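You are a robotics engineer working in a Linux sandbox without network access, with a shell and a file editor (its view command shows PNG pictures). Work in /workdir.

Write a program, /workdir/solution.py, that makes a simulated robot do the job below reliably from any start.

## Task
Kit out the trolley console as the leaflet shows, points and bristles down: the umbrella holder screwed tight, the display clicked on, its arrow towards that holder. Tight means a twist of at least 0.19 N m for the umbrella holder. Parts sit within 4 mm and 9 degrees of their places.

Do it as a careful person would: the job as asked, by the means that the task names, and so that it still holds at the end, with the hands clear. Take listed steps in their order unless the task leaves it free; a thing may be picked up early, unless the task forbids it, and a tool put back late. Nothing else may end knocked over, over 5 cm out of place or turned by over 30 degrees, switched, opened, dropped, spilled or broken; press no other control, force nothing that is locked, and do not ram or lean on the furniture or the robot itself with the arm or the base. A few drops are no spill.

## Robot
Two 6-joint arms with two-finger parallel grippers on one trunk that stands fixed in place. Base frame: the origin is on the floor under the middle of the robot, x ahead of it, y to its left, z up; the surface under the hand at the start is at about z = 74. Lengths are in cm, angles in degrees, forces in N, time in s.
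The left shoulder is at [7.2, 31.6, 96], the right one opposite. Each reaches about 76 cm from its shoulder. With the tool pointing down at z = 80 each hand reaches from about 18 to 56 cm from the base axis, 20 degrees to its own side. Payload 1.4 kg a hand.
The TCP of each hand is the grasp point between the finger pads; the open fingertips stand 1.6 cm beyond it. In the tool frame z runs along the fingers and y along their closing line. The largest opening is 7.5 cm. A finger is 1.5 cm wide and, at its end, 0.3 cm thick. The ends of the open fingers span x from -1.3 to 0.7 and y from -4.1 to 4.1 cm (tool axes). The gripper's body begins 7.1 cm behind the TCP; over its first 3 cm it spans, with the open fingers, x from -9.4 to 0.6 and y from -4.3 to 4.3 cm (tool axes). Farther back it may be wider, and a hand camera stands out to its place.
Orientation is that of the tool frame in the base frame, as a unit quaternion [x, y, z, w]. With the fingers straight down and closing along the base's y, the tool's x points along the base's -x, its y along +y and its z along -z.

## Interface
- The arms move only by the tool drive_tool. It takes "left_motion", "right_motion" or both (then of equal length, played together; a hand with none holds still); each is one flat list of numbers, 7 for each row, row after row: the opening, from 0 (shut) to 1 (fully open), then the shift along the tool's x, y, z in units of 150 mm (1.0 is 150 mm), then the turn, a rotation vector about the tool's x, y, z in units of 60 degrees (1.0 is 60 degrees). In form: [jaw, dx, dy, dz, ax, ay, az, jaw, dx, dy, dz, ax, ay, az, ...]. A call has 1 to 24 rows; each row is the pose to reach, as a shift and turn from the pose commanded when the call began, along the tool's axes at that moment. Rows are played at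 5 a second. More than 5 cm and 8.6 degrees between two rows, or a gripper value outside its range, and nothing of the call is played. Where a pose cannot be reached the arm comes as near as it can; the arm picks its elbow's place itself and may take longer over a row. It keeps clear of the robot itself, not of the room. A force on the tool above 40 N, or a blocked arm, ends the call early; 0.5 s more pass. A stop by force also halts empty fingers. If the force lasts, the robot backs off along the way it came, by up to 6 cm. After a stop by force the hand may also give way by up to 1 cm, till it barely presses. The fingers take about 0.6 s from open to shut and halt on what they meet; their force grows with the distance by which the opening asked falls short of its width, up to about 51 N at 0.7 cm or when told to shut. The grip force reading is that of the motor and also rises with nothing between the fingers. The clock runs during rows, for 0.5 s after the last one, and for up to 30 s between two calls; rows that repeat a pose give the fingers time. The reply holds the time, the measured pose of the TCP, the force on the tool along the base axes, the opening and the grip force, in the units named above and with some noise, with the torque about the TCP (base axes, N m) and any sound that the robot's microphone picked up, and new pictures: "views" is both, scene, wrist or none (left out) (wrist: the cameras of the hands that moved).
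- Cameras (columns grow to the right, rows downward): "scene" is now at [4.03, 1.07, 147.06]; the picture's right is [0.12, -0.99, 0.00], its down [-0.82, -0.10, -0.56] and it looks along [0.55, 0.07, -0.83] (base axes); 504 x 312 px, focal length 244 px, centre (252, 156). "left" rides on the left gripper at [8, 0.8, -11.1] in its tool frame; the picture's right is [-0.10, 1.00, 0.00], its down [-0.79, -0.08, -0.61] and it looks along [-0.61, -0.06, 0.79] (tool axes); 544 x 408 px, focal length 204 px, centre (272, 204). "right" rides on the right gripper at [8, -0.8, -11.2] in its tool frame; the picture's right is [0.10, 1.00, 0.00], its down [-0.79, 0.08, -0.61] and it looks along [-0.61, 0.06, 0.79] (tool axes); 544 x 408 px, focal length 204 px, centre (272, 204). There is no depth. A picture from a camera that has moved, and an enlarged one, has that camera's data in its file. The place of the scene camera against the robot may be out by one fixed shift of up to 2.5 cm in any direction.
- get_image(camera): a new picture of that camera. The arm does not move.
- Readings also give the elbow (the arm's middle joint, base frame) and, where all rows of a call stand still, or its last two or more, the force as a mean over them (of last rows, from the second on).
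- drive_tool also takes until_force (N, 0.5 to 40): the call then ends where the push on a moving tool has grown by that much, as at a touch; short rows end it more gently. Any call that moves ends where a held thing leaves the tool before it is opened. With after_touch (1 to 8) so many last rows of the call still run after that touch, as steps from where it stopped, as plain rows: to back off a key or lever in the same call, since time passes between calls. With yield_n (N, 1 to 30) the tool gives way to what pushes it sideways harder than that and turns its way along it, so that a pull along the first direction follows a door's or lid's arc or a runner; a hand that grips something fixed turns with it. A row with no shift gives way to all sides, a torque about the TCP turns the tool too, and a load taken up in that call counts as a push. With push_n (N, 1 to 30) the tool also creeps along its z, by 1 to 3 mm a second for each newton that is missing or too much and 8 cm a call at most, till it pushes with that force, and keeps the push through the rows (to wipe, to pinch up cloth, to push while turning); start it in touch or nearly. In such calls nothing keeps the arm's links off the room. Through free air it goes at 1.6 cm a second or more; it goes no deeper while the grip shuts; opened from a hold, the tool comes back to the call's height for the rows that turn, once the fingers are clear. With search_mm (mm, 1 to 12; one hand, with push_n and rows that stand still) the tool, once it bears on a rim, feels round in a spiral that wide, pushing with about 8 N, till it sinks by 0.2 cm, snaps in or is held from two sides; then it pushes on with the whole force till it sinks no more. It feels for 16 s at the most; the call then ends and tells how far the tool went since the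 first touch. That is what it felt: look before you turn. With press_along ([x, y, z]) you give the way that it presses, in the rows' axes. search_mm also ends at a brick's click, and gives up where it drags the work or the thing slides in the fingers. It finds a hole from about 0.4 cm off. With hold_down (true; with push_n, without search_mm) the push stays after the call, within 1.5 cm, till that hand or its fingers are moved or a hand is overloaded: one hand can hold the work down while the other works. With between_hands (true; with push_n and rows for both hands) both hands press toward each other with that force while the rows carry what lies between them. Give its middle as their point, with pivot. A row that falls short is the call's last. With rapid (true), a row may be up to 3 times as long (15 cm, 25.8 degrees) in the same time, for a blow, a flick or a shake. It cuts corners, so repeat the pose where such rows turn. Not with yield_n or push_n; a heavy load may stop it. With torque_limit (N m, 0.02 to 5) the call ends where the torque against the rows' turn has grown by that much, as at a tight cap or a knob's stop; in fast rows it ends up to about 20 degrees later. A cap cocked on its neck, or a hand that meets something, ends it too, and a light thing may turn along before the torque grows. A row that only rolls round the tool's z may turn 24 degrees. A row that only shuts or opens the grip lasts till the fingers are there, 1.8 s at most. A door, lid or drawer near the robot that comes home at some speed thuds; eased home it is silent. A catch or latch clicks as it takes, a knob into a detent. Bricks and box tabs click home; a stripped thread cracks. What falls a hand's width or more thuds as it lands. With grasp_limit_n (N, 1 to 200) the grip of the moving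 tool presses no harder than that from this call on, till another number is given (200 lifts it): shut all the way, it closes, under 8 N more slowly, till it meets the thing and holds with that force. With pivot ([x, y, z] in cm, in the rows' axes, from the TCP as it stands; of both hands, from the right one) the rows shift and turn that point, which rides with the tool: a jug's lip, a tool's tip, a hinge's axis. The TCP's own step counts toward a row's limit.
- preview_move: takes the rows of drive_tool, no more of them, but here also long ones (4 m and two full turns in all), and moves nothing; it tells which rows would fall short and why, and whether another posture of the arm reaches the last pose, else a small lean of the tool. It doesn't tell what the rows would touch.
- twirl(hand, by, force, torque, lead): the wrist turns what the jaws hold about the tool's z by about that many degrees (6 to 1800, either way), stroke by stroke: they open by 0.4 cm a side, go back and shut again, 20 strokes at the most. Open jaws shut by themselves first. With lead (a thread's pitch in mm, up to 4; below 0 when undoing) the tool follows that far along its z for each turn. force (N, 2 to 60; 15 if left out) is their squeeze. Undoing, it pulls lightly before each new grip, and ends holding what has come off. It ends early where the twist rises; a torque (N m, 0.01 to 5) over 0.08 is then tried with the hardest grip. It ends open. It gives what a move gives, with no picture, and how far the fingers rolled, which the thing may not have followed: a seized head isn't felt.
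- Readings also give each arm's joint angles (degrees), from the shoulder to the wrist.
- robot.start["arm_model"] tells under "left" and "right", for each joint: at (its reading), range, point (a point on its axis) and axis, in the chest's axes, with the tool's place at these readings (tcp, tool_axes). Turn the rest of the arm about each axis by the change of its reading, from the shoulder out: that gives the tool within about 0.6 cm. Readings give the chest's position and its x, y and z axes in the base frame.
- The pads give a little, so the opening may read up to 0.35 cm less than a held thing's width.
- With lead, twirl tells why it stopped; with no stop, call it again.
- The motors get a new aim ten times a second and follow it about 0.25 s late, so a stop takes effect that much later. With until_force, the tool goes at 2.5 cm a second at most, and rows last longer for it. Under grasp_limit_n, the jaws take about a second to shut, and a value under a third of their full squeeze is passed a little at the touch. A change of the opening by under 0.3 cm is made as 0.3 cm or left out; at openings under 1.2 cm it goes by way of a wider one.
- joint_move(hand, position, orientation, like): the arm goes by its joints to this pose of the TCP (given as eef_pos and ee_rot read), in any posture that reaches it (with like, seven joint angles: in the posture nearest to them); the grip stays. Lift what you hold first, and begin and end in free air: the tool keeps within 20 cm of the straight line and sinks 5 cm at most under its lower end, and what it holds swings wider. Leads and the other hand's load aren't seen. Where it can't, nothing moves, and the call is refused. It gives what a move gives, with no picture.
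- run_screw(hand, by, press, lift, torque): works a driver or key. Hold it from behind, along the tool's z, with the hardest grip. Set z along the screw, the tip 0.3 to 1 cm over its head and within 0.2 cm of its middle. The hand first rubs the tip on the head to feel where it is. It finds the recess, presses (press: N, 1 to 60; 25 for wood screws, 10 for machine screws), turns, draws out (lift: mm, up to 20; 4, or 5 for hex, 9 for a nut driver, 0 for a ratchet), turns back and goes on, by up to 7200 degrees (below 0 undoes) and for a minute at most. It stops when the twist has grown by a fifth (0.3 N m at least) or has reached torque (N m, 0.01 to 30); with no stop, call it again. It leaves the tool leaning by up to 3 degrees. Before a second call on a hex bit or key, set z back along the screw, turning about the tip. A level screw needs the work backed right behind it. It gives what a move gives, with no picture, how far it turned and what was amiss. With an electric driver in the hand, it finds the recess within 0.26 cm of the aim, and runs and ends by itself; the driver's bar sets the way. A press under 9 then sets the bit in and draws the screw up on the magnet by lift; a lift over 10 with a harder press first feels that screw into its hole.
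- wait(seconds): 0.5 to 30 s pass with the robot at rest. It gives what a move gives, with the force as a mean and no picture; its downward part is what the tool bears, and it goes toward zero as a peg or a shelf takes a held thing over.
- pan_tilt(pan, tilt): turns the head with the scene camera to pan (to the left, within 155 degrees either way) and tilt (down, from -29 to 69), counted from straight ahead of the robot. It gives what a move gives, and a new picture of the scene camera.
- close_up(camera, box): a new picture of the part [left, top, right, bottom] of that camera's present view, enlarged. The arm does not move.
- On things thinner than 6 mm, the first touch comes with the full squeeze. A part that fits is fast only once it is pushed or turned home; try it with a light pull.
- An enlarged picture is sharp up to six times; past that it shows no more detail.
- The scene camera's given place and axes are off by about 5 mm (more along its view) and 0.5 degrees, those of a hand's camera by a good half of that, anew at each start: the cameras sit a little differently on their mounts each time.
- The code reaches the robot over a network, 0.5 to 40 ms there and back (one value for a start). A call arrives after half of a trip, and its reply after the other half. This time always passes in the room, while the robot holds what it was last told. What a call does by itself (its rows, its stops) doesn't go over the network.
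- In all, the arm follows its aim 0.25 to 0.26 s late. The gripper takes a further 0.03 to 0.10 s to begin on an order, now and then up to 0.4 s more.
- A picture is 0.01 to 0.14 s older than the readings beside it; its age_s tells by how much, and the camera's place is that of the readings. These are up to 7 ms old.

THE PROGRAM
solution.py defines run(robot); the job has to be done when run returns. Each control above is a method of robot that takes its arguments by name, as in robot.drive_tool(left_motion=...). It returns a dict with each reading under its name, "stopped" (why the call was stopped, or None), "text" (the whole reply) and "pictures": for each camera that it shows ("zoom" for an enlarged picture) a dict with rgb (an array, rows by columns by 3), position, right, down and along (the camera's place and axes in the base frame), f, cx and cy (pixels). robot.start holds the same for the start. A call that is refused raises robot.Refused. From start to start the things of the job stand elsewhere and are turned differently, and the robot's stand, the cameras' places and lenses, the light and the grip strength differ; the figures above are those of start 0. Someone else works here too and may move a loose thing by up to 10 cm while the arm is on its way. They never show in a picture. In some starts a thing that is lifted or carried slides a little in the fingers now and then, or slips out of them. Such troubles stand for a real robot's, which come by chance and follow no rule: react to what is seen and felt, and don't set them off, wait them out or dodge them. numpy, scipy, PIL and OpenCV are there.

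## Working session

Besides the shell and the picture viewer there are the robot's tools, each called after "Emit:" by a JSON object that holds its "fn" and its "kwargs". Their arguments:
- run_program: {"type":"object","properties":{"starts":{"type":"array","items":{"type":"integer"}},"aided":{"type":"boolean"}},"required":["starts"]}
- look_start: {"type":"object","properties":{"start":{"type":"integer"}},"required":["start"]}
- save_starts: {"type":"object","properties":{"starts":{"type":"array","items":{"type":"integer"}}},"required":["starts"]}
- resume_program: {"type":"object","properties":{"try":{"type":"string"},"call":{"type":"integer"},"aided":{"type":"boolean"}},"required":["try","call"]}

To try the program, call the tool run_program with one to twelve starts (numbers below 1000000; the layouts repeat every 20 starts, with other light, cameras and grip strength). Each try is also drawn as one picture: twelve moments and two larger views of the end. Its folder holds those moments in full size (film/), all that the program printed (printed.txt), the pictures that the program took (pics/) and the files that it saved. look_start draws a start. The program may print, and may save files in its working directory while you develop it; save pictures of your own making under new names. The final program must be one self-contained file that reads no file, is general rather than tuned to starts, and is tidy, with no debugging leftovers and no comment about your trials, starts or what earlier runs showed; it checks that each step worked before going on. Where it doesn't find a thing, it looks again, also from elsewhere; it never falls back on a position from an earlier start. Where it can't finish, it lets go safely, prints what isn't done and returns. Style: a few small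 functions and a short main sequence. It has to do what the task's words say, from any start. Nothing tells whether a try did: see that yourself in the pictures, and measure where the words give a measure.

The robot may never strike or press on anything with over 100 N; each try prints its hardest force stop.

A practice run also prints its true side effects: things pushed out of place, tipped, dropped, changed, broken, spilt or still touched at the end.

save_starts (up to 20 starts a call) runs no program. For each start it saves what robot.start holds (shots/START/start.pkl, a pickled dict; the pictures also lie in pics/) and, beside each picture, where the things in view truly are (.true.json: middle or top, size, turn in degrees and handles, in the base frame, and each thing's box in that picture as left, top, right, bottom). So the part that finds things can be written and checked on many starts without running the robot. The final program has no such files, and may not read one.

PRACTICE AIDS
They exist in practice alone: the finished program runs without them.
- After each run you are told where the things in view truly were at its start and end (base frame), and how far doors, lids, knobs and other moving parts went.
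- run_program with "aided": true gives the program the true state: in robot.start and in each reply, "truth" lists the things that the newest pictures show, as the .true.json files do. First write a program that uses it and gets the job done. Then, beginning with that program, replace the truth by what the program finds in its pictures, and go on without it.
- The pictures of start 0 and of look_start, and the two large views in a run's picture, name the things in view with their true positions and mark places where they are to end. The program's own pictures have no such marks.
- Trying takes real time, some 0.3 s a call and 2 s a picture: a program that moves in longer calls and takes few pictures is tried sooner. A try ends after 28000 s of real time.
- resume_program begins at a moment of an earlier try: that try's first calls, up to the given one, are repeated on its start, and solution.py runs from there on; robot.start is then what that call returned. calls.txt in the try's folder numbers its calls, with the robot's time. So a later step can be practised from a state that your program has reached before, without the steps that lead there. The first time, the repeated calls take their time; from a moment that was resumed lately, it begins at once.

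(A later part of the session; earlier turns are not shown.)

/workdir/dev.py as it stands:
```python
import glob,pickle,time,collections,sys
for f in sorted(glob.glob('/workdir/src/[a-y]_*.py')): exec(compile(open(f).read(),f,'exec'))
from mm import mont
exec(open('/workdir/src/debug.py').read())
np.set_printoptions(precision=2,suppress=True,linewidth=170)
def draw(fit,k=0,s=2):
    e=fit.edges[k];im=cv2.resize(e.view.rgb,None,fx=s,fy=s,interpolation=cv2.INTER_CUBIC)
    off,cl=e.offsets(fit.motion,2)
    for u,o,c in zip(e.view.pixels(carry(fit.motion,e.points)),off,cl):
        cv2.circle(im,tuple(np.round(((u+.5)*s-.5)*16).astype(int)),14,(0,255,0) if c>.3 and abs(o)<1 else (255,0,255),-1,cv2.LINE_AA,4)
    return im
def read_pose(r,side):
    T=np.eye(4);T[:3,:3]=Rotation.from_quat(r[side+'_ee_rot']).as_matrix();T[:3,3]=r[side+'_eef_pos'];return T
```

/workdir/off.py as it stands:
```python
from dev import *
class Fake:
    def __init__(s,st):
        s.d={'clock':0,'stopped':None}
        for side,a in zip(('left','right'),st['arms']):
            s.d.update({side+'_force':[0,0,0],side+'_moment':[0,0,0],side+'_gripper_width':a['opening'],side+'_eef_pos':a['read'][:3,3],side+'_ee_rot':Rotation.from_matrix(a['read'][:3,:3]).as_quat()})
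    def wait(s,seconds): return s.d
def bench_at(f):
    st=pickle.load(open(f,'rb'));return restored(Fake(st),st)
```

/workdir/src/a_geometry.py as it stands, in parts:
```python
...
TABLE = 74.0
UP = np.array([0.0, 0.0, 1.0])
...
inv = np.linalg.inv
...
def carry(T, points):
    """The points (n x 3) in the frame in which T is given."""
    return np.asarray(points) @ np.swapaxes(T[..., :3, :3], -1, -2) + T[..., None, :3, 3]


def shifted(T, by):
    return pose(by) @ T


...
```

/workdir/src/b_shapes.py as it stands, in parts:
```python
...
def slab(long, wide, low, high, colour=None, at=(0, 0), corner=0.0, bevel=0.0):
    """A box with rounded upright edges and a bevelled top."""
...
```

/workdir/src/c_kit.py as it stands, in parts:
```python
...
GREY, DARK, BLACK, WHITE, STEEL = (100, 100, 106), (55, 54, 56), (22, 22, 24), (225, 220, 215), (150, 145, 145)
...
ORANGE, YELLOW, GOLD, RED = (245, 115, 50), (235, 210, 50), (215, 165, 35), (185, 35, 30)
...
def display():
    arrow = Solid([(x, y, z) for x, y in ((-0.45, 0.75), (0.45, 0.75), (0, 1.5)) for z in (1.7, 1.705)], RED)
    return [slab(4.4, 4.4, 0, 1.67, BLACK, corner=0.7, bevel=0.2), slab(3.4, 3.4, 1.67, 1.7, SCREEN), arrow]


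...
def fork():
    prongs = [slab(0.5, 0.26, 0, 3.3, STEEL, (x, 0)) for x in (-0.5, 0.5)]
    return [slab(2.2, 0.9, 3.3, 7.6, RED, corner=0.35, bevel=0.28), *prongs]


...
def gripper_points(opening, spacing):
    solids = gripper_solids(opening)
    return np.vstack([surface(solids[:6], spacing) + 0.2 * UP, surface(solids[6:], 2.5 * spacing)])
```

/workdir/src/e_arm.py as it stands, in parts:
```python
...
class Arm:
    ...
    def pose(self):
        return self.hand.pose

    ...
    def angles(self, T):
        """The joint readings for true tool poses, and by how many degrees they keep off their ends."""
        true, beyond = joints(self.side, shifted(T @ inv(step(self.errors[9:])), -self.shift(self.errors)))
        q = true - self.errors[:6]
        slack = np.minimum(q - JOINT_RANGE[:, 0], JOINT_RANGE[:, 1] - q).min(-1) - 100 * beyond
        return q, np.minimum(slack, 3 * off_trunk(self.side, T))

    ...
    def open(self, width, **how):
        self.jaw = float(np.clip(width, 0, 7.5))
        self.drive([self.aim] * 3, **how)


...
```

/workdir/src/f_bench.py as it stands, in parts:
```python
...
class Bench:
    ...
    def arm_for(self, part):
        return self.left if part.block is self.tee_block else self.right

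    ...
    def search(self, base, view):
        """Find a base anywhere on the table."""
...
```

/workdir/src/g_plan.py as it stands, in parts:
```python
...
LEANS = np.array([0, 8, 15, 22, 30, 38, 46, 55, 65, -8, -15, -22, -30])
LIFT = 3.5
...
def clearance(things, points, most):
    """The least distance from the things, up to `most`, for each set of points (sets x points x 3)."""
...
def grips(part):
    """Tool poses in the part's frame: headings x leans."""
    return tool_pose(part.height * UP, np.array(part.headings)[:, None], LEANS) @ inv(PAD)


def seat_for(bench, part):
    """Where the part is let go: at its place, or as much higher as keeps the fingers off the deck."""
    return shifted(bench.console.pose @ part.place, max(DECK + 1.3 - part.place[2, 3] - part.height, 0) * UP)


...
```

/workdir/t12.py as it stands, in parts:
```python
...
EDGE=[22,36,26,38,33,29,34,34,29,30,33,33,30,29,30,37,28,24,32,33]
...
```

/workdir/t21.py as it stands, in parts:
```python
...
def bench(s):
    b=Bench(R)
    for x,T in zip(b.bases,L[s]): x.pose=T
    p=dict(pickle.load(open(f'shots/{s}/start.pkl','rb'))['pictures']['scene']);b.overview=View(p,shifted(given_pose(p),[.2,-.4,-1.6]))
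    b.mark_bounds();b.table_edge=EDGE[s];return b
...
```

View /workdir/pics/a.png

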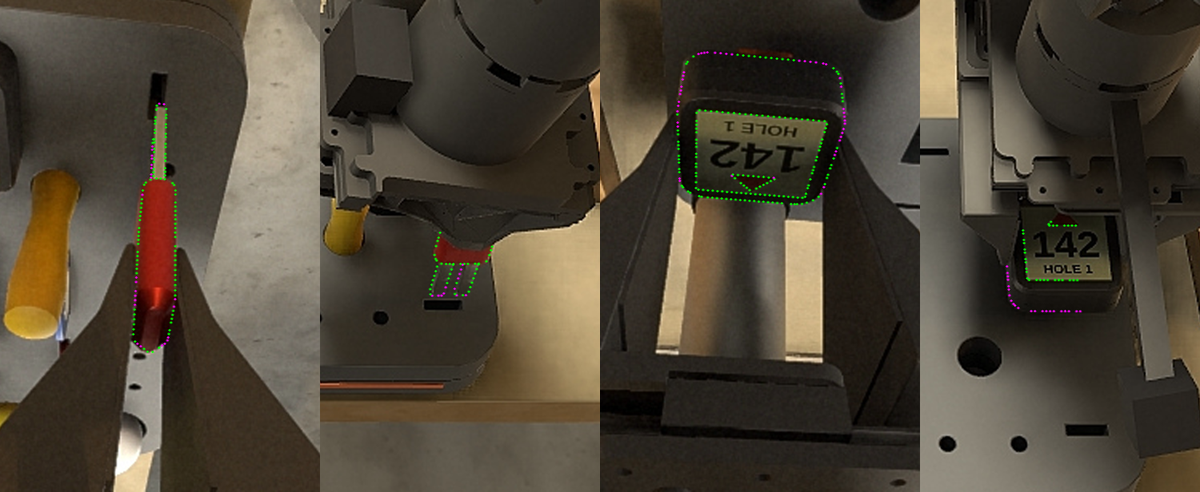

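```bash
cd /workdir && python3 - <<'E'
s=open('src/c_kit.py').read()
s=s.replace("((-0.45, 0.75), (0.45, 0.75), (0, 1.5))","((-0.67, 0.8), (0.67, 0.8), (0, 1.53))").replace("slab(4.4, 4.4, 0, 1.67, BLACK, corner=0.7, bevel=0.2), slab(3.4, 3.4,","slab(4.35, 4.35, 0, 1.67, BLACK, corner=0.75, bevel=0.1), slab(3.33, 3.33,")
s=s.replace("slab(0.5, 0.26, 0, 3.3, STEEL","slab(0.5, 0.26, 0, 3.6, STEEL").replace("slab(2.2, 0.9, 3.3, 7.6, RED, corner=0.35, bevel=0.28)","slab(2.14, 0.82, 3.6, 7.6, RED, corner=0.35, bevel=0.4)")
open('src/c_kit.py','w').write(s)
E
./lg 35 | grep "score card call"; cat > t23.py <<'E'
from off import *
import re
n=re.search(r'score card call (\d+)',open('runs/019_start35/printed.txt').read())[1]
b=bench_at(f'runs/019_start35/cp{n}.pkl');p=b.card;a=b.right
T=seat_for(b,p)@grips(p)
print(LEANS);print(np.minimum(a.angles(T)[1],a.angles(shifted(T,LIFT*UP))[1]).round())
P=carry(T,gripper_points(1.0,.5))
for t in [b.holder,b.leaflet,b.left.hand,b.parts[2]]: print(t.name,clearance([t],P,1.5))
print(b.left.pose[:3,3],[x.pose[:2,3] for x in b.bases],b.table_edge)
E
python3 t23.py; python3 t21.py
```

```text
===== score card call 374 clock 521.60
[  0   8  15  22  30  38  46  55  65  -8 -15 -22 -30]
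[[ -38.  -60.  -80. -101. -127. -155. -183. -214. -247.  -18.  -11.  -10.  -10.]
 [ -88.  -68.  -50.  -33.  -14.   20.   35.   37.   29. -109. -128. -151. -176.]]
umbrella holder [[ 1.    1.5   1.5   1.5   1.5   1.5   1.5   1.5   1.5  -0.16 -1.14 -1.52 -1.53]
 [ 1.5   1.5   1.5   1.5   1.5   1.16  0.63 -0.3  -1.14  1.5   1.5   1.5   1.5 ]]
leaflet [[1.5 1.5 1.5 1.5 1.5 1.5 1.5 1.5 1.5 1.5 1.5 1.5 1.5]
 [1.5 1.5 1.5 1.5 1.5 1.5 1.5 1.5 1.5 1.5 1.5 1.5 1.5]]
hand [[1.5 1.5 1.5 1.5 1.5 1.5 1.5 1.5 1.5 1.5 1.5 1.5 1.5]
 [1.5 1.5 1.5 1.5 1.5 1.5 1.5 1.5 1.5 1.5 1.5 1.5 1.5]]
orange ball [[1.5  1.5  1.5  1.5  1.5  1.5  1.5  1.5  0.72 1.5  1.5  1.5  1.5 ]
 [1.5  1.5  1.5  1.5  1.5  1.5  1.5  1.5  1.5  1.5  1.5  1.5  1.5 ]]
[48.24 11.94 82.98] [array([51.04,  0.4 ]), array([ 61.91, -30.45]), array([55.16, 28.29])] 38.237966423680405
                                hol dis bal bal bal car fin pen pen chi chi cle for sho sho lon lon lon lon
 0  35   1  -90   44 -25  -61     8  15   8   8   8   8   8   8   8  46  30   8  15  65  65  65  65  55  30 -6.0 -4.0 0.0 21.5 2.0 7.0
 1  46  -1  -88   44 -26  -91    15  22  22  22  22  30   8  15   8   8   8   8  15  15   8   8   8   8   8 -10.0 2.0 0.0 16.9 1.6 -3.7
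 2  37   0  -96   45 -28 -113     8  22   8   8   8   8   8  15  15  46  30   8  15  65  65  65  65  55  30
 3  49  -6 -102   45 -31  -91    22  22  30  22  30  22  15  30  22  30  15   8  15  22  15  15  15   8   8 -12.0 6.0 0.0 5.8 1.7 -5.2
 4  42  -5  -91   47 -31  -89     8  22  30  30  30   8   8  15   8  15  30   8  15  15   8   8   8   8   8
 5  40  -2  -95   46 -29 -103     8  22  30  30  30   8   8   8   8   8  22   8  15  65   8  30  30  30   8
 6  45   1 -100   49 -28 -108    22  22   8  22   8  22  15  15   8   8   8   8  15   8   8   8   8   8   8 -14.0 4.0 0.0 19.1 2.0 0.5
 7  44  -3  -91   51 -33 -118    22  22   8   8  15  38  15  15   8   8   8   8  15  15   8   8   8   8   8 -8.0 6.0 0.0 20.7 1.8 2.3
 8  39   1  -87   45 -27  -67     8  15   8   8   8   8   8   8   8   0  22   8  15   0  38  30  30  46   0
 9  39  -4  -90   46 -33  -74     8  15  22  30  22   0   8  15   8  46   0   8  15   8   0  30  30  30  30 -4.0 0.0 0.0 22.7 2.0 2.1
10  43  -5  -89   45 -29  -88    30  22  22  15  30   8   8  15   8   8   8   8   8  15   8   8   8   8   8 -16.0 4.0 0.0 18.1 1.3 -0.4
11  42   2  -90   44 -25  -83    30  22  22  22  22  22   8   8   8   8   8   8  15   0   8   8   8   8   8 -20.0 -4.0 0.0 14.6 1.8 -2.0
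12  42 -11  -98   44 -43  -87    22  22  22  15  30   0   8  22  15  22  22   8   8  22  22  15   8   8   8 -14.0 0.0 0.0 19.3 2.0 1.9
13  40  -4  -95   46 -32  -76     8  22  15  15   0   8   8   8   8  22   8   8  15   8   0  30  30  30  30
14  41 -11  -94   45 -44  -94     8  22  22  30  22   0   8  22  15  15   8   8   8  22  22  15   8   0  22
15  48  -2  -95   46 -28  -94    30  22  30  22  30  30  15  22  15  15  15   8  15  15  15   8   8   8   8 -16.0 4.0 0.0 11.3 2.0 -3.8
16  37   4  -91   47 -23  -95     8  22  22  15  22   8   8  15  15  38  22   8  15  65  55  65  55  30   8 -8.0 0.0 0.0 21.3 2.0 5.9
17  36  -3  -90   43 -35 -111     8  15   8   8   0   8   8   8  15  55  38   8  15   8  65  65  65  65  55
18  42  -2  -92   45 -29  -85     8  22  22  30  22   8   8  15   8   8   8   8  15   8   0   8   8   8   8 -4.0 4.0 0.0 22.1 2.0 0.1
19  42  -2  -93   45 -32  -95    15  22  22  22  22  15   8   8   8   8   8   8  15   8   8   8   8   8   8 -12.0 0.0 0.0 19.4 2.0 -0.6
```

```bash
cd /workdir && cat > t24.py <<'E'
from t21 import *
b=bench(1)
print(EDGE)
X,Y,W=np.arange(37,53,2),np.arange(-14,9,3),np.arange(-110,-65,10)
P=pose(np.stack(np.broadcast_arrays(X[:,None,None],Y[:,None],TABLE+0*W),-1),W).reshape(-1,4,4)
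b.console.pose=pose([0,0,TABLE]);done=[];E=[]
for p in b.parts:
    g=grips(p);T=seat_for(b,p)@g
    pts=carry(T,gripper_points(p.width+.8,.5))
    free=(clearance(done,pts,1.5)>.4)&(clearance([b.console],pts,1)>0)&(pts[...,2].min(-1)>TABLE)
    L=np.broadcast_to(LEANS,free.shape)[free];TT=P[:,None]@inv(b.console.pose)@T[free];a=b.arm_for(p)
    sl=np.minimum(a.angles(TT)[1],a.angles(shifted(TT,LIFT*UP))[1])
    E.append(np.minimum(sl,26-abs(L-8)/2).max(1))
    if not p.round: print(p.name,[list(map(int,LEANS[f])) for f in free])
    p.parent,p.local=b.console,p.place;done.append(p)
E=np.array(E).reshape(-1,len(X),len(Y),len(W))
print('   y=',Y)
for k,w in enumerate(W):
    print('yaw',w)
    for i,x in enumerate(X): print(x,' '.join(f'{E[:,i,j,k].min():4.0f}/{E[:,i,j,k].argmin():<2d}' for j in range(len(Y))))
E
python3 t24.py
```

```text
[22, 36, 26, 38, 33, 29, 34, 34, 29, 30, 33, 33, 30, 29, 30, 37, 28, 24, 32, 33]
display [[], [22, 30, 38, 46, 55, 65], [], [0, 8, 15, -8, -15, -22, -30]]
score card [[0, 8, 15, 22, 30, 38, 46, 55, 65], [0, 8, 15, 22, 30, 38, 46, -8, -15, -22, -30]]
laser finder [[0, 8, 15, 22, 30], [0, 8, 15, 22, 30, -8]]
blue chip [[0, 8, 15, 22, -8, -15, -22, -30], [0, 8, 15, 22, 30, 38, 46, 55, 65, -8, -15]]
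red chip [[0, 8, 15, 22, 30, 38, 46, 55, 65, -8], [0, 8, 15, 22, -8, -15, -22, -30]]
pitch fork [[0, 8, 15, 22, 30, -8, -15, -22, -30], [0, 8, 15, 22, 30, 38, 46, 55, 65]]
   y= [-14 -11  -8  -5  -2   1   4   7]
yaw -110
37   12/1    12/1    12/1    12/1    12/1    12/1    12/1    14/1 
39   15/7    18/1    18/1    18/1    18/1    18/1    18/1    18/1 
41    2/9    15/7    19/1    19/1    19/1    19/1    19/1    19/1 
43    2/9    14/9    15/7    19/1    19/1    19/1    19/1    19/5 
45   -2/9     6/9    15/7    15/7    19/1    19/1    18/5    15/5 
47  -21/9     6/9    10/9    15/2    15/7    15/5    15/5    15/5 
49  -33/9   -18/9     8/9    14/9    15/2    15/5    12/5    11/5 
51  -46/9   -31/9   -18/9     7/9    14/9    11/5    11/5     5/6 
yaw -100
37   15/13   16/1    16/1    16/1    16/1    16/1    16/1    16/1 
39   15/13   19/1    19/1    19/1    19/1    19/1    19/1    19/1 
41    5/9    19/1    19/1    19/1    19/1    19/1    19/1    19/5 
43  -10/9    15/7    19/1    19/1    19/1    19/1    18/5    15/5 
45   -8/9    -6/9    15/7    19/1    19/1    16/5    15/5    12/5 
47  -12/9    -4/9     8/9    15/7    15/5    15/5    11/5    11/5 
49  -24/9    -3/9     0/9    12/9    13/5    11/5    11/5     7/5 
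51  -36/9   -22/9     1/9     4/9    11/5     7/5     6/6   -17/6 
yaw -90
37   15/13   19/1    19/1    19/1    19/1    19/1    19/1    19/1 
39   15/13   15/13   19/1    19/1    19/1    19/1    19/1    18/5 
41    4/9    15/13   19/1    19/1    19/1    19/1    19/5    15/5 
43  -17/9    15/13   19/13   19/1    19/1    17/5    15/5    11/5 
45  -19/9    -4/9    15/13   19/1    15/5    15/5    11/5    11/5 
47  -18/9   -15/9     9/9    15/5    11/5    11/5     7/5     7/5 
49  -23/9   -14/9   -11/9    11/5     7/5     7/5     1/5   -16/6 
51  -34/9   -17/9   -10/9    -7/9   -11/5   -16/5   -23/5   -31/5 
yaw -80
37   15/13   15/13   19/1    19/1    19/1    19/1    19/1    17/5 
39   11/13   15/13   19/1    19/1    19/1    19/1    19/5    15/5 
41    1/9    15/13   15/13   19/1    19/1    18/5    15/5    11/5 
43  -18/9    15/13   15/13   19/1    15/5    15/5    11/5     7/5 
45  -28/9    -9/9    15/13   15/5    11/5     7/5     7/5   -13/5 
47  -29/9   -21/9     9/9     7/5     6/5   -12/5   -19/5   -27/5 
49  -30/9   -25/9   -16/9   -17/5   -21/5   -27/5   -34/5   -42/5 
51  -40/9   -29/5   -30/5   -33/5   -37/5   -42/5   -49/5   -58/5 
yaw -70
37   11/13   15/13   19/1    19/1    19/1    19/1    18/5    15/5 
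39   11/13   15/13   15/13   19/1    19/1    17/5    15/5    10/5 
41  -10/9    11/13   15/13   18/5    15/5    12/5     7/5    -4/5 
43  -20/9    11/13   15/5    13/5    11/5     4/5   -15/5   -24/5 
45  -30/9   -12/9     5/5   -11/5   -16/5   -22/5   -30/5   -39/5 
47  -40/9   -22/9   -20/5   -26/5   -31/5   -37/5   -45/5   -54/5 
49  -39/9   -33/9   -35/5   -41/5   -47/5   -53/5   -61/5   -70/5 
51  -48/9   -43/5   -51/5   -58/5   -64/5   -70/5   -77/5   -86/5 
```

```bash
cd /workdir && cat > st.py <<'E'
import re,glob,sys,collections,numpy as np
np.set_printoptions(precision=2,suppress=True,linewidth=170)
D=collections.defaultdict(list)
for d in sorted(sum((glob.glob(f'runs/{r}_*') for r in sys.argv[1].split(',')),[])):
    for l in open(d+'/printed.txt'):
        m=re.match(r'\s*\[(\d+)\] ([a-z ]+?)(?: \d)? (\d\.\d\d) (\d+) \[(.*)\]',l)
        if m and re.search(sys.argv[2],m[2]): D[m[2]].append([float(m[3]),*np.array(m[5].split(),float)])
for k,v in D.items():
    v=np.array(v);print(f'{k:24s}',len(v),'seen',np.sort(v[:,0])[:3],f'{np.median(v[:,0]):.2f}','xy',abs(v[:,1:3]).max().round(2),'z',np.percentile(v[:,3],[0,50,100]),'rot',abs(v[:,4:]).max(0))
E
python3 st.py 019 'seated|waiting'; grep -h -B1 -A1 "snap" runs/019_*/printed.txt | grep -v '^--' | sed 's/  */ /g' | cut -c1-110 | awk 'NR%3!=1'
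```

```text
waiting umbrella holder  16 seen [0.57 0.62 0.62] 0.69 xy 0.08 z [ 0. -0.  0.] rot [0.   0.   0.22]
seated umbrella holder   16 seen [0.51 0.55 0.55] 0.62 xy 0.05 z [-0.12  0.3   0.64] rot [0.81 0.92 0.65]
waiting display          8 seen [0.86 0.86 0.87] 0.89 xy 0.08 z [ 0. -0.  0.] rot [0.   0.   0.24]
seated display           8 seen [0.13 0.15 0.3 ] 0.57 xy 0.04 z [-0.29  0.07  0.24] rot [1.49 0.82 1.8 ]
waiting orange ball      8 seen [0.83 0.85 0.86] 0.89 xy 0.01 z [0. 0. 0.] rot [0.25 0.35 0.02]
seated orange ball       8 seen [0.71 0.72 0.81] 0.83 xy 0.06 z [0.01 0.05 0.21] rot [1.91 2.06 0.32]
waiting yellow ball      8 seen [0.89 0.89 0.91] 0.92 xy 0.03 z [ 0. -0.  0.] rot [0.35 0.6  0.03]
seated yellow ball       8 seen [0.89 0.9  0.9 ] 0.93 xy 0.06 z [0.03 0.08 0.2 ] rot [1.85 1.73 0.19]
waiting white ball       8 seen [0.81 0.84 0.85] 0.92 xy 0.01 z [0. 0. 0.] rot [0.35 0.31 0.04]
seated white ball        8 seen [0.87 0.91 0.91] 0.92 xy 0.07 z [-0.01  0.04  0.13] rot [1.86 2.18 0.21]
waiting groove cleaner   19 seen [0.77 0.77 0.79] 0.87 xy 0.01 z [0. 0. 0.] rot [0.59 0.53 0.02]
waiting score card       6 seen [0.52 0.54 0.57] 0.58 xy 0.02 z [0. 0. 0.] rot [1.75 0.24 0.59]
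seated score card        6 seen [0.76 0.79 0.79] 0.79 xy 0.08 z [0.03 0.1  0.15] rot [2.68 0.36 0.19]
waiting laser finder     7 seen [0.8  0.83 0.83] 0.85 xy 0.09 z [0. 0. 0.] rot [0.   0.   0.49]
seated laser finder      7 seen [0.82 0.85 0.85] 0.85 xy 0.04 z [0.   0.05 0.06] rot [0.53 0.64 0.67]
waiting marker pen       7 seen [0.82 0.84 0.87] 0.91 xy 0.01 z [0. 0. 0.] rot [0.37 0.5  0.02]
seated marker pen        6 seen [0.85 0.86 0.89] 0.90 xy 0.05 z [-0.05 -0.03  0.01] rot [0.62 0.58 0.11]
waiting score pencil     7 seen [0.64 0.73 0.75] 0.77 xy 0.01 z [0. 0. 0.] rot [0.57 0.18 0.03]
seated score pencil      6 seen [0.81 0.86 0.87] 0.87 xy 0.04 z [-0.09 -0.02  0.03] rot [2.13 1.54 0.22]
waiting blue chip        7 seen [0.8  0.8  0.88] 0.89 xy 0.02 z [0. 0. 0.] rot [0.49 0.06 0.47]
waiting red chip         7 seen [0.69 0.75 0.75] 0.77 xy 0.01 z [0. 0. 0.] rot [0.43 0.05 0.19]
seated red chip          6 seen [0.8  0.82 0.87] 0.88 xy 0.05 z [-0.07 -0.02  0.05] rot [0.57 1.43 0.9 ]
seated groove cleaner    7 seen [0.76 0.82 0.83] 0.83 xy 0.03 z [-0.21 -0.12 -0.09] rot [0.5  0.56 0.14]
waiting pitch fork       16 seen [0.14 0.14 0.15] 0.21 xy 0.02 z [0. 0. 0.] rot [1.36 0.18 0.15]
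waiting short tee        13 seen [0.81 0.82 0.87] 0.92 xy 0.01 z [0. 0. 0.] rot [0.26 0.24 0.01]
waiting long tee         25 seen [0.75 0.75 0.76] 0.84 xy 0.01 z [0. 0. 0.] rot [0.27 0.32 0.01]
seated long tee          23 seen [0.71 0.72 0.73] 0.76 xy 0.04 z [0.01 0.15 0.27] rot [2.16 0.99 0.1 ]
seated blue chip         5 seen [0.73 0.77 0.79] 0.79 xy 0.05 z [-0.02 -0.01  0.  ] rot [1.82 1.67 1.28]
seated pitch fork        4 seen [0.59 0.61 0.69] 0.65 xy 0.05 z [-0.09 -0.04 -0.01] rot [2.06 0.62 2.75]
seated short tee         6 seen [0.4  0.43 0.47] 0.48 xy 0.01 z [-0.1   0.01  0.09] rot [0.52 0.62 0.05]
 TEXT 185 heard: snap
 press [ 0.1 0.07 -0.22 -0.05 0.36 0.16] 0.58 [-5.1 -2.3 18.2] [ 0.16 -0.02 -0.06]
 TEXT 243 heard: snap
 press [-0.02 -0.08 -0.01 -0.22 0.14 -0.2 ] 0.54 [-3. 0. 14.8] [-0.3 0.08 -0.08]
 TEXT 175 heard: snap
 press [-0.05 -0.02 -0.05 0.16 0.29 -0.01] 0.50 [-5.9 -0.9 15.8] [-0.11 0.34 -0.04]
```

```bash
cd /workdir && for s in 20 21 23 25 26 31 32 35; do echo "## $s"; N=200 W=110 X="route|\] look|refind|lifted|reach|waiting|gripped|=====|SLID" ./pt $s "display" > o1.txt; head -1 o1.txt; grep step o1.txt | tail -1; grep -E "press|TEXT" o1.txt | (head -1; echo) ; grep -E "press|TEXT" o1.txt | tail -2;  tail -1 o1.txt; done | grep -v '^$'
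```

```text
## 20
display heading 90 lean 15 merit 41.65
 step 0 [.13 -.07 .06 -.25 -.17 .62] .16 [-1.5 -.9 3.7]
 press [.16 -.07 .58 -.25 -.17 .62] .38 [1.8 .7 8.4] [.07 . .]
 press [.37 -.33 -.08 -.84 -.56 1.14] 1.22 [-3.1 -4.7 32.3] [.21 .1 -.02]
 press [.43 -.48 -.19 -1.08 -.77 1.11] 1.36 [-5.7 -5.2 37.3] [.32 .09 -.05]
 [43] seated display .55 247 [.02 -.03 .24 -.98 -.82 1.8]
## 21
## 23
display heading 90 lean 22 merit 42.05
 step 1 [. -.26 .03 -.52 .02 .15] .14 [-2.3 . 3.5]
 press [-.01 -.28 .51 -.63 . .26] .32 [-2.3 -.2 8.6] [-.05 .04 -.01]
 press [.18 -.42 -.23 -.86 -.22 .23] 1.33 [-7.2 -.9 29.5] [-.05 .04 .01]
 press [.22 -.47 -.46 -.99 -.35 .33] 1.35 [-11.2 -1.6 33.2] [-.19 -.05 -.06]
 [50] seated display .30 192 [.03 -.01 -.29 1.11 -.24 -.05]
## 25
display heading 90 lean 15 merit 41.94
 step 0 [.14 -.11 .04 -.19 -.14 .08] .14 [1.1 1.3 1.2]
 press [.15 -.11 .54 -.19 -.14 .08] .34 [-1.3 .2 4.5] [.02 -.07 -.02]
 press [.3 -.37 -.1 -.51 -.78 .45] 1.21 [-5.7 -2.1 31.5] [-.01 -.41 -.12]
 press [.42 -.5 -.21 -.74 -.89 .32] 1.35 [-6.6 -2.5 34.4] [-.01 -.41 -.07]
 [43] seated display .59 250 [.04 -.01 .2 -1.49 -.32 .65]
## 26
display heading 90 lean 22 merit 41.79
 step 0 [.07 -.05 -.05 -.22 .14 -.2] .05 [-3.1 -.5 1.7]
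 press [.02 -.03 .25 -.22 .14 -.2] .06 [1.2 .8 1.2] [-.02 .04 .01]
 TEXT 243 heard: snap
 press [-.02 -.08 -.01 -.22 .14 -.2] .54 [-3. . 14.8] [-.3 .08 -.08]
 [46] seated display .64 255 [.03 -.02 .09 -1.18 .53 .66]
## 31
display heading 90 lean 22 merit 41.85
 step 0 [.18 -.08 -.03 -.18 -.29 .62] .07 [.7 -.1 .6]
 press [.21 -.05 .45 -.07 -.26 .51] .25 [.9 1.3 6.8] [. .01 .01]
 press [.51 -.32 -.37 -.55 -.89 .99] 1.44 [-3.8 -3. 32.3] [.35 .06 .02]
 press [.55 -.39 -.46 -.67 -1.02 .98] 1.60 [-7.5 -2.4 33.9] [.33 -.03 -.05]
 [61] seated display .15 188 [-.03 -.01 . 1.05 .64 -1.8]
## 32
display heading 90 lean 22 merit 42.01
 step 0 [-.02 -.08 .01 -.06 .29 -.01] .11 [.1 -.3 .4]
 press [-.07 -.02 .3 -.06 .29 -.01] .10 [2.1 .8 .5] [-.03 .06 .01]
 TEXT 175 heard: snap
 press [-.05 -.02 -.05 .16 .29 -.01] .50 [-5.9 -.9 15.8] [-.11 .34 -.04]
 [43] seated display .66 296 [-.01 -.02 .1 -.69 .41 .19]
## 35
display heading 90 lean 22 merit 42.28
 step 1 [.2 -.07 .01 -.33 -.19 .68] .11 [-2.6 -1.1 1.4]
 press [.2 -.09 .52 -.33 -.21 .79] .32 [2.7 .9 6.5] [.12 .07 .04]
 press [.52 -.04 -.19 .27 -1.17 .69] 1.61 [-7.8 -1.7 28.] [.17 -.02 .05]
 press [.53 -.11 -.39 .29 -1.31 .77] 1.66 [-9.5 -2.8 30.8] [.28 -.21 .06]
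 [67] seated display .13 217 [-.01 . -.07 -.86 -.28 -.07]
```

```bash
cd /workdir && for s in 21 26 32; do N=200 W=110 X="route|\] look|refind|lifted|reach|waiting|gripped|=====|SLID" ./pt $s "display" 019 | grep -E "step|press" | tail -6; done; python3 - <<'E'
import re,glob,collections,numpy as np
# outcome of each peck against the believed offset at first contact
D=collections.defaultdict(list)
for d in sorted(glob.glob('/workdir/runs/019_*')):
    name=None;cur=[]
    def flush():
        global cur
        if len(cur)>1:
            x=cur[min(2,len(cur)-1)] if name.startswith('display') else cur[1]
            if max(abs(x[0]),abs(x[1]))<.45: D[name].append((x[0],x[1],len(cur)==4 and cur[-1][-1]<=4))
        cur=[]
    for l in open(d+'/printed.txt'):
        if l.startswith(' step'): cur.append(np.array(re.sub(r'[\[\]]',' ',l).split()[2:],float))
        else: flush()
        m=re.match(r'===== ([a-z ]+?)( \d)? call',l)
        if m and m[1] not in('tight','on clip'): name=m[1].split()[-1] if 'tee' not in m[1] else m[1]
for k,v in D.items():
    f=(lambda a:abs(a[1])) if k in('chip','card') else (lambda a:np.hypot(a[0],a[1]))
    print(k,'in:',*sorted(round(100*f(a)) for a in v if a[2]),'| blocked:',*sorted(round(100*f(a)) for a in v if not a[2])[:14])
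E
```

```text
 step 1 [.11 .11 -.08 .17 .23 .25] .02 [.9 -.5 .9]
 press [.09 .09 .17 -.05 .47 .18] -.03 [.2 .1 1.1] [-.01 .04 -.01]
 press [.01 .06 .03 -.05 .35 .27] .08 [-2. -1.3 6.1] [.02 .1 .01]
 press [.02 .06 -.01 -.05 .37 .16] .29 [-.9 .2 8.3] [.01 -.02 .02]
 press [.06 .08 -.09 -.05 .37 .16] .46 [-1. .7 12.3] [-.01 -.09 .02]
 press [.1 .07 -.22 -.05 .36 .16] .58 [-5.1 -2.3 18.2] [.16 -.02 -.06]
 step 0 [.06 -.09 .06 -.33 .14 -.19] .05 [-2.5 -.7 .6]
 step 0 [.07 -.05 -.05 -.22 .14 -.2] .05 [-3.1 -.5 1.7]
 press [.02 -.03 .25 -.22 .14 -.2] .06 [1.2 .8 1.2] [-.02 .04 .01]
 press [.01 -.02 .17 -.09 .14 -.2] .22 [.6 -.2 4.9] [-.05 .1 -.02]
 press [-.02 -.02 .1 -.08 .14 -.2] .40 [-2.7 -1.8 9.8] [-.03 -.04 -.03]
 press [-.02 -.08 -.01 -.22 .14 -.2] .54 [-3. . 14.8] [-.3 .08 -.08]
 step 0 [-.02 -.13 .05 -.2 .29 -.01] .03 [.2 . .5]
 step 0 [-.02 -.08 .01 -.06 .29 -.01] .11 [.1 -.3 .4]
 press [-.07 -.02 .3 -.06 .29 -.01] .10 [2.1 .8 .5] [-.03 .06 .01]
 press [-.08 -.01 .18 .05 .29 -.01] .23 [-1. -1.5 5.5] [-.01 .11 -.03]
 press [-.1 .01 .11 .05 .29 -.01] .41 [-2.8 .3 9.8] [-.03 .06 .]
 press [-.05 -.02 -.05 .16 .29 -.01] .50 [-5.9 -.9 15.8] [-.11 .34 -.04]
holder in: 4 5 5 5 7 9 13 13 | blocked: 14 16 16 17 19 19 20 22 23 23 28 30 34
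display in: 10 11 13 18 18 19 21 23 | blocked: 14 24 24
ball in: 7 8 8 8 9 9 11 11 12 16 16 16 17 17 18 20 20 21 21 21 22 29 30 30 | blocked: 18 19 20
card in: 4 5 5 6 8 12 | blocked: 0 2 4 5 5 6 7 9 9 9 11 13 13 15
finder in: 6 6 10 13 18 22 23 | blocked: 21 29 30 33 36 36
pen in: 6 16 16 21 22 24 | blocked: 20 23 24 25 27 28 29 33 35 36 36 38 42 42
pencil in: 9 11 13 14 16 28 | blocked: 9 35 37 42 44
chip in: 0 1 2 3 4 4 6 8 9 10 12 | blocked: 8 9 9 13 13 16 17 18 18 18 19 20 21 22
cleaner in: 3 8 8 13 14 16 34 | blocked: 14 16 25 27 27 32 32 32 34
short tee in: 10 12 14 15 21 28 | blocked: 2 3 4 5 5 6 7 7 7 7 7 8 8 8
long tee in: 6 10 11 11 12 12 13 13 14 14 15 15 19 21 21 21 22 23 23 27 28 29 35 | blocked: 23 24 24 25 25 26 27 27 27 28 28 29 29 29
fork in: 5 8 13 14 | blocked:
```

```bash
cd /workdir && for s in 20 21 23 25 26 31 32 35; do echo -n "$s: "; awk '/^=====/{p=$2 $3} /\] look/{print $3"/"$4, p}' runs/019_start$s/printed.txt | sort | head -4 | tr '\n' ' '; echo -n " | "; grep refind runs/019_start$s/printed.txt | awk '{print ($2=="console"?$3:$4),$2}' | sort | head -3 | tr '\n' ' '; echo; done; cat runs/019_*/printed.txt | awk '/^=====/{p=$2 $3} /^gripped/{a[p]=a[p]" "$2} END{for(k in a) print k, substr(a[k],1,60)}'; python3 -c "
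import pickle,numpy as np
from t12 import L
P=np.array([L[s][0][:2,3] for s in range(20)]);print(P.min(0),P.max(0))"; grep -h "^real" runs/019_*/printed.txt
```

```text
20: 0.50/234 laserfinder 0.51/256 groovecleaner 0.53/427 markerpen 0.55/472 scorecard  | 0.56 gear 0.69 console 0.69 console 
21: 0.51/253 groovecleaner 0.56/1050 longtee 0.57/1073 longtee 0.58/1071 longtee  | 0.58 gear 0.75 console 0.75 console 
23: 0.50/1148 longtee 0.50/1181 longtee 0.50/236 laserfinder 0.51/1103 longtee  | 0.17 gear 0.18 gear 0.18 gear 
25: 0.56/971 longtee 0.56/972 longtee 0.56/972 longtee 0.56/973 longtee  | 0.67 tee 0.67 tee 0.67 tee 
26: 0.53/1084 longtee 0.53/1198 longtee 0.53/367 scorecard 0.54/1079 longtee  | 0.54 gear 0.65 console 0.65 console 
31: 0.39/947  0.54/1196 shorttee 0.54/1203 shorttee 0.55/1205 shorttee  | 0.21 console 0.58 gear 0.68 console 
32: 0.25/615 longtee 0.25/874 longtee 0.31/552 longtee 0.35/997 shorttee  | 0.04 console 0.04 console 0.08 console 
35: 0.55/648  0.57/624  0.63/395 umbrellaholder 0.63/566 umbrellaholder  | 0.58 gear 0.58 gear 0.68 console 
displaycall  4.29 4.30 4.29 4.30 4.32 4.30 4.31 4.30
yellowball  4.18 4.15 4.16 4.17 4.16 4.16 4.17 4.16
shorttee  1.00 0.96 0.97 0.95 0.96 0.96 0.00 0.94 0.99 0.96 0.98 0.00
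laserfinder  3.70 3.70 3.71 3.72 3.71 3.71 3.72
scorecard  0.07 0.07 0.07 0.06 0.06 0.06
markerpen  1.22 1.25 1.25 1.22 1.22 1.23 1.23
whiteball  4.18 4.15 4.16 4.17 4.16 4.16 4.17 4.16
bluechip  0.22 0.23 0.26 0.24 0.22 0.22 0.22
groovecleaner  1.70 1.70 1.63 1.68 1.63 1.62 1.62
redchip  0.22 0.23 0.22 0.24 0.22 0.22 0.22
umbrellaholder  3.29 3.25 3.30 3.32 3.30 3.23 3.22 3.22
pitchfork  0.80 0.82 0.80 0.80
longtee  0.96 0.96 0.96 0.96 0.95 0.95 0.97 0.95 0.96 0.96 0.96 0.96
scorepencil  0.59 0.60 0.61 0.59 0.61 0.61 0.59
orangeball  4.18 4.15 4.16 4.17 4.16 4.16 4.17 4.16
[ 44.1 -18.5] [65.5 10.5]
real 2672.88 cpu 173.90 pics 788
real 1179.47 cpu 74.47 pics 300
real 1135.02 cpu 81.74 pics 322
real 2003.87 cpu 138.39 pics 580
real 1398.41 cpu 85.50 pics 328
real 2180.38 cpu 158.58 pics 648
real 2705.55 cpu 255.05 pics 859
real 658.84 cpu 39.99 pics 122
```

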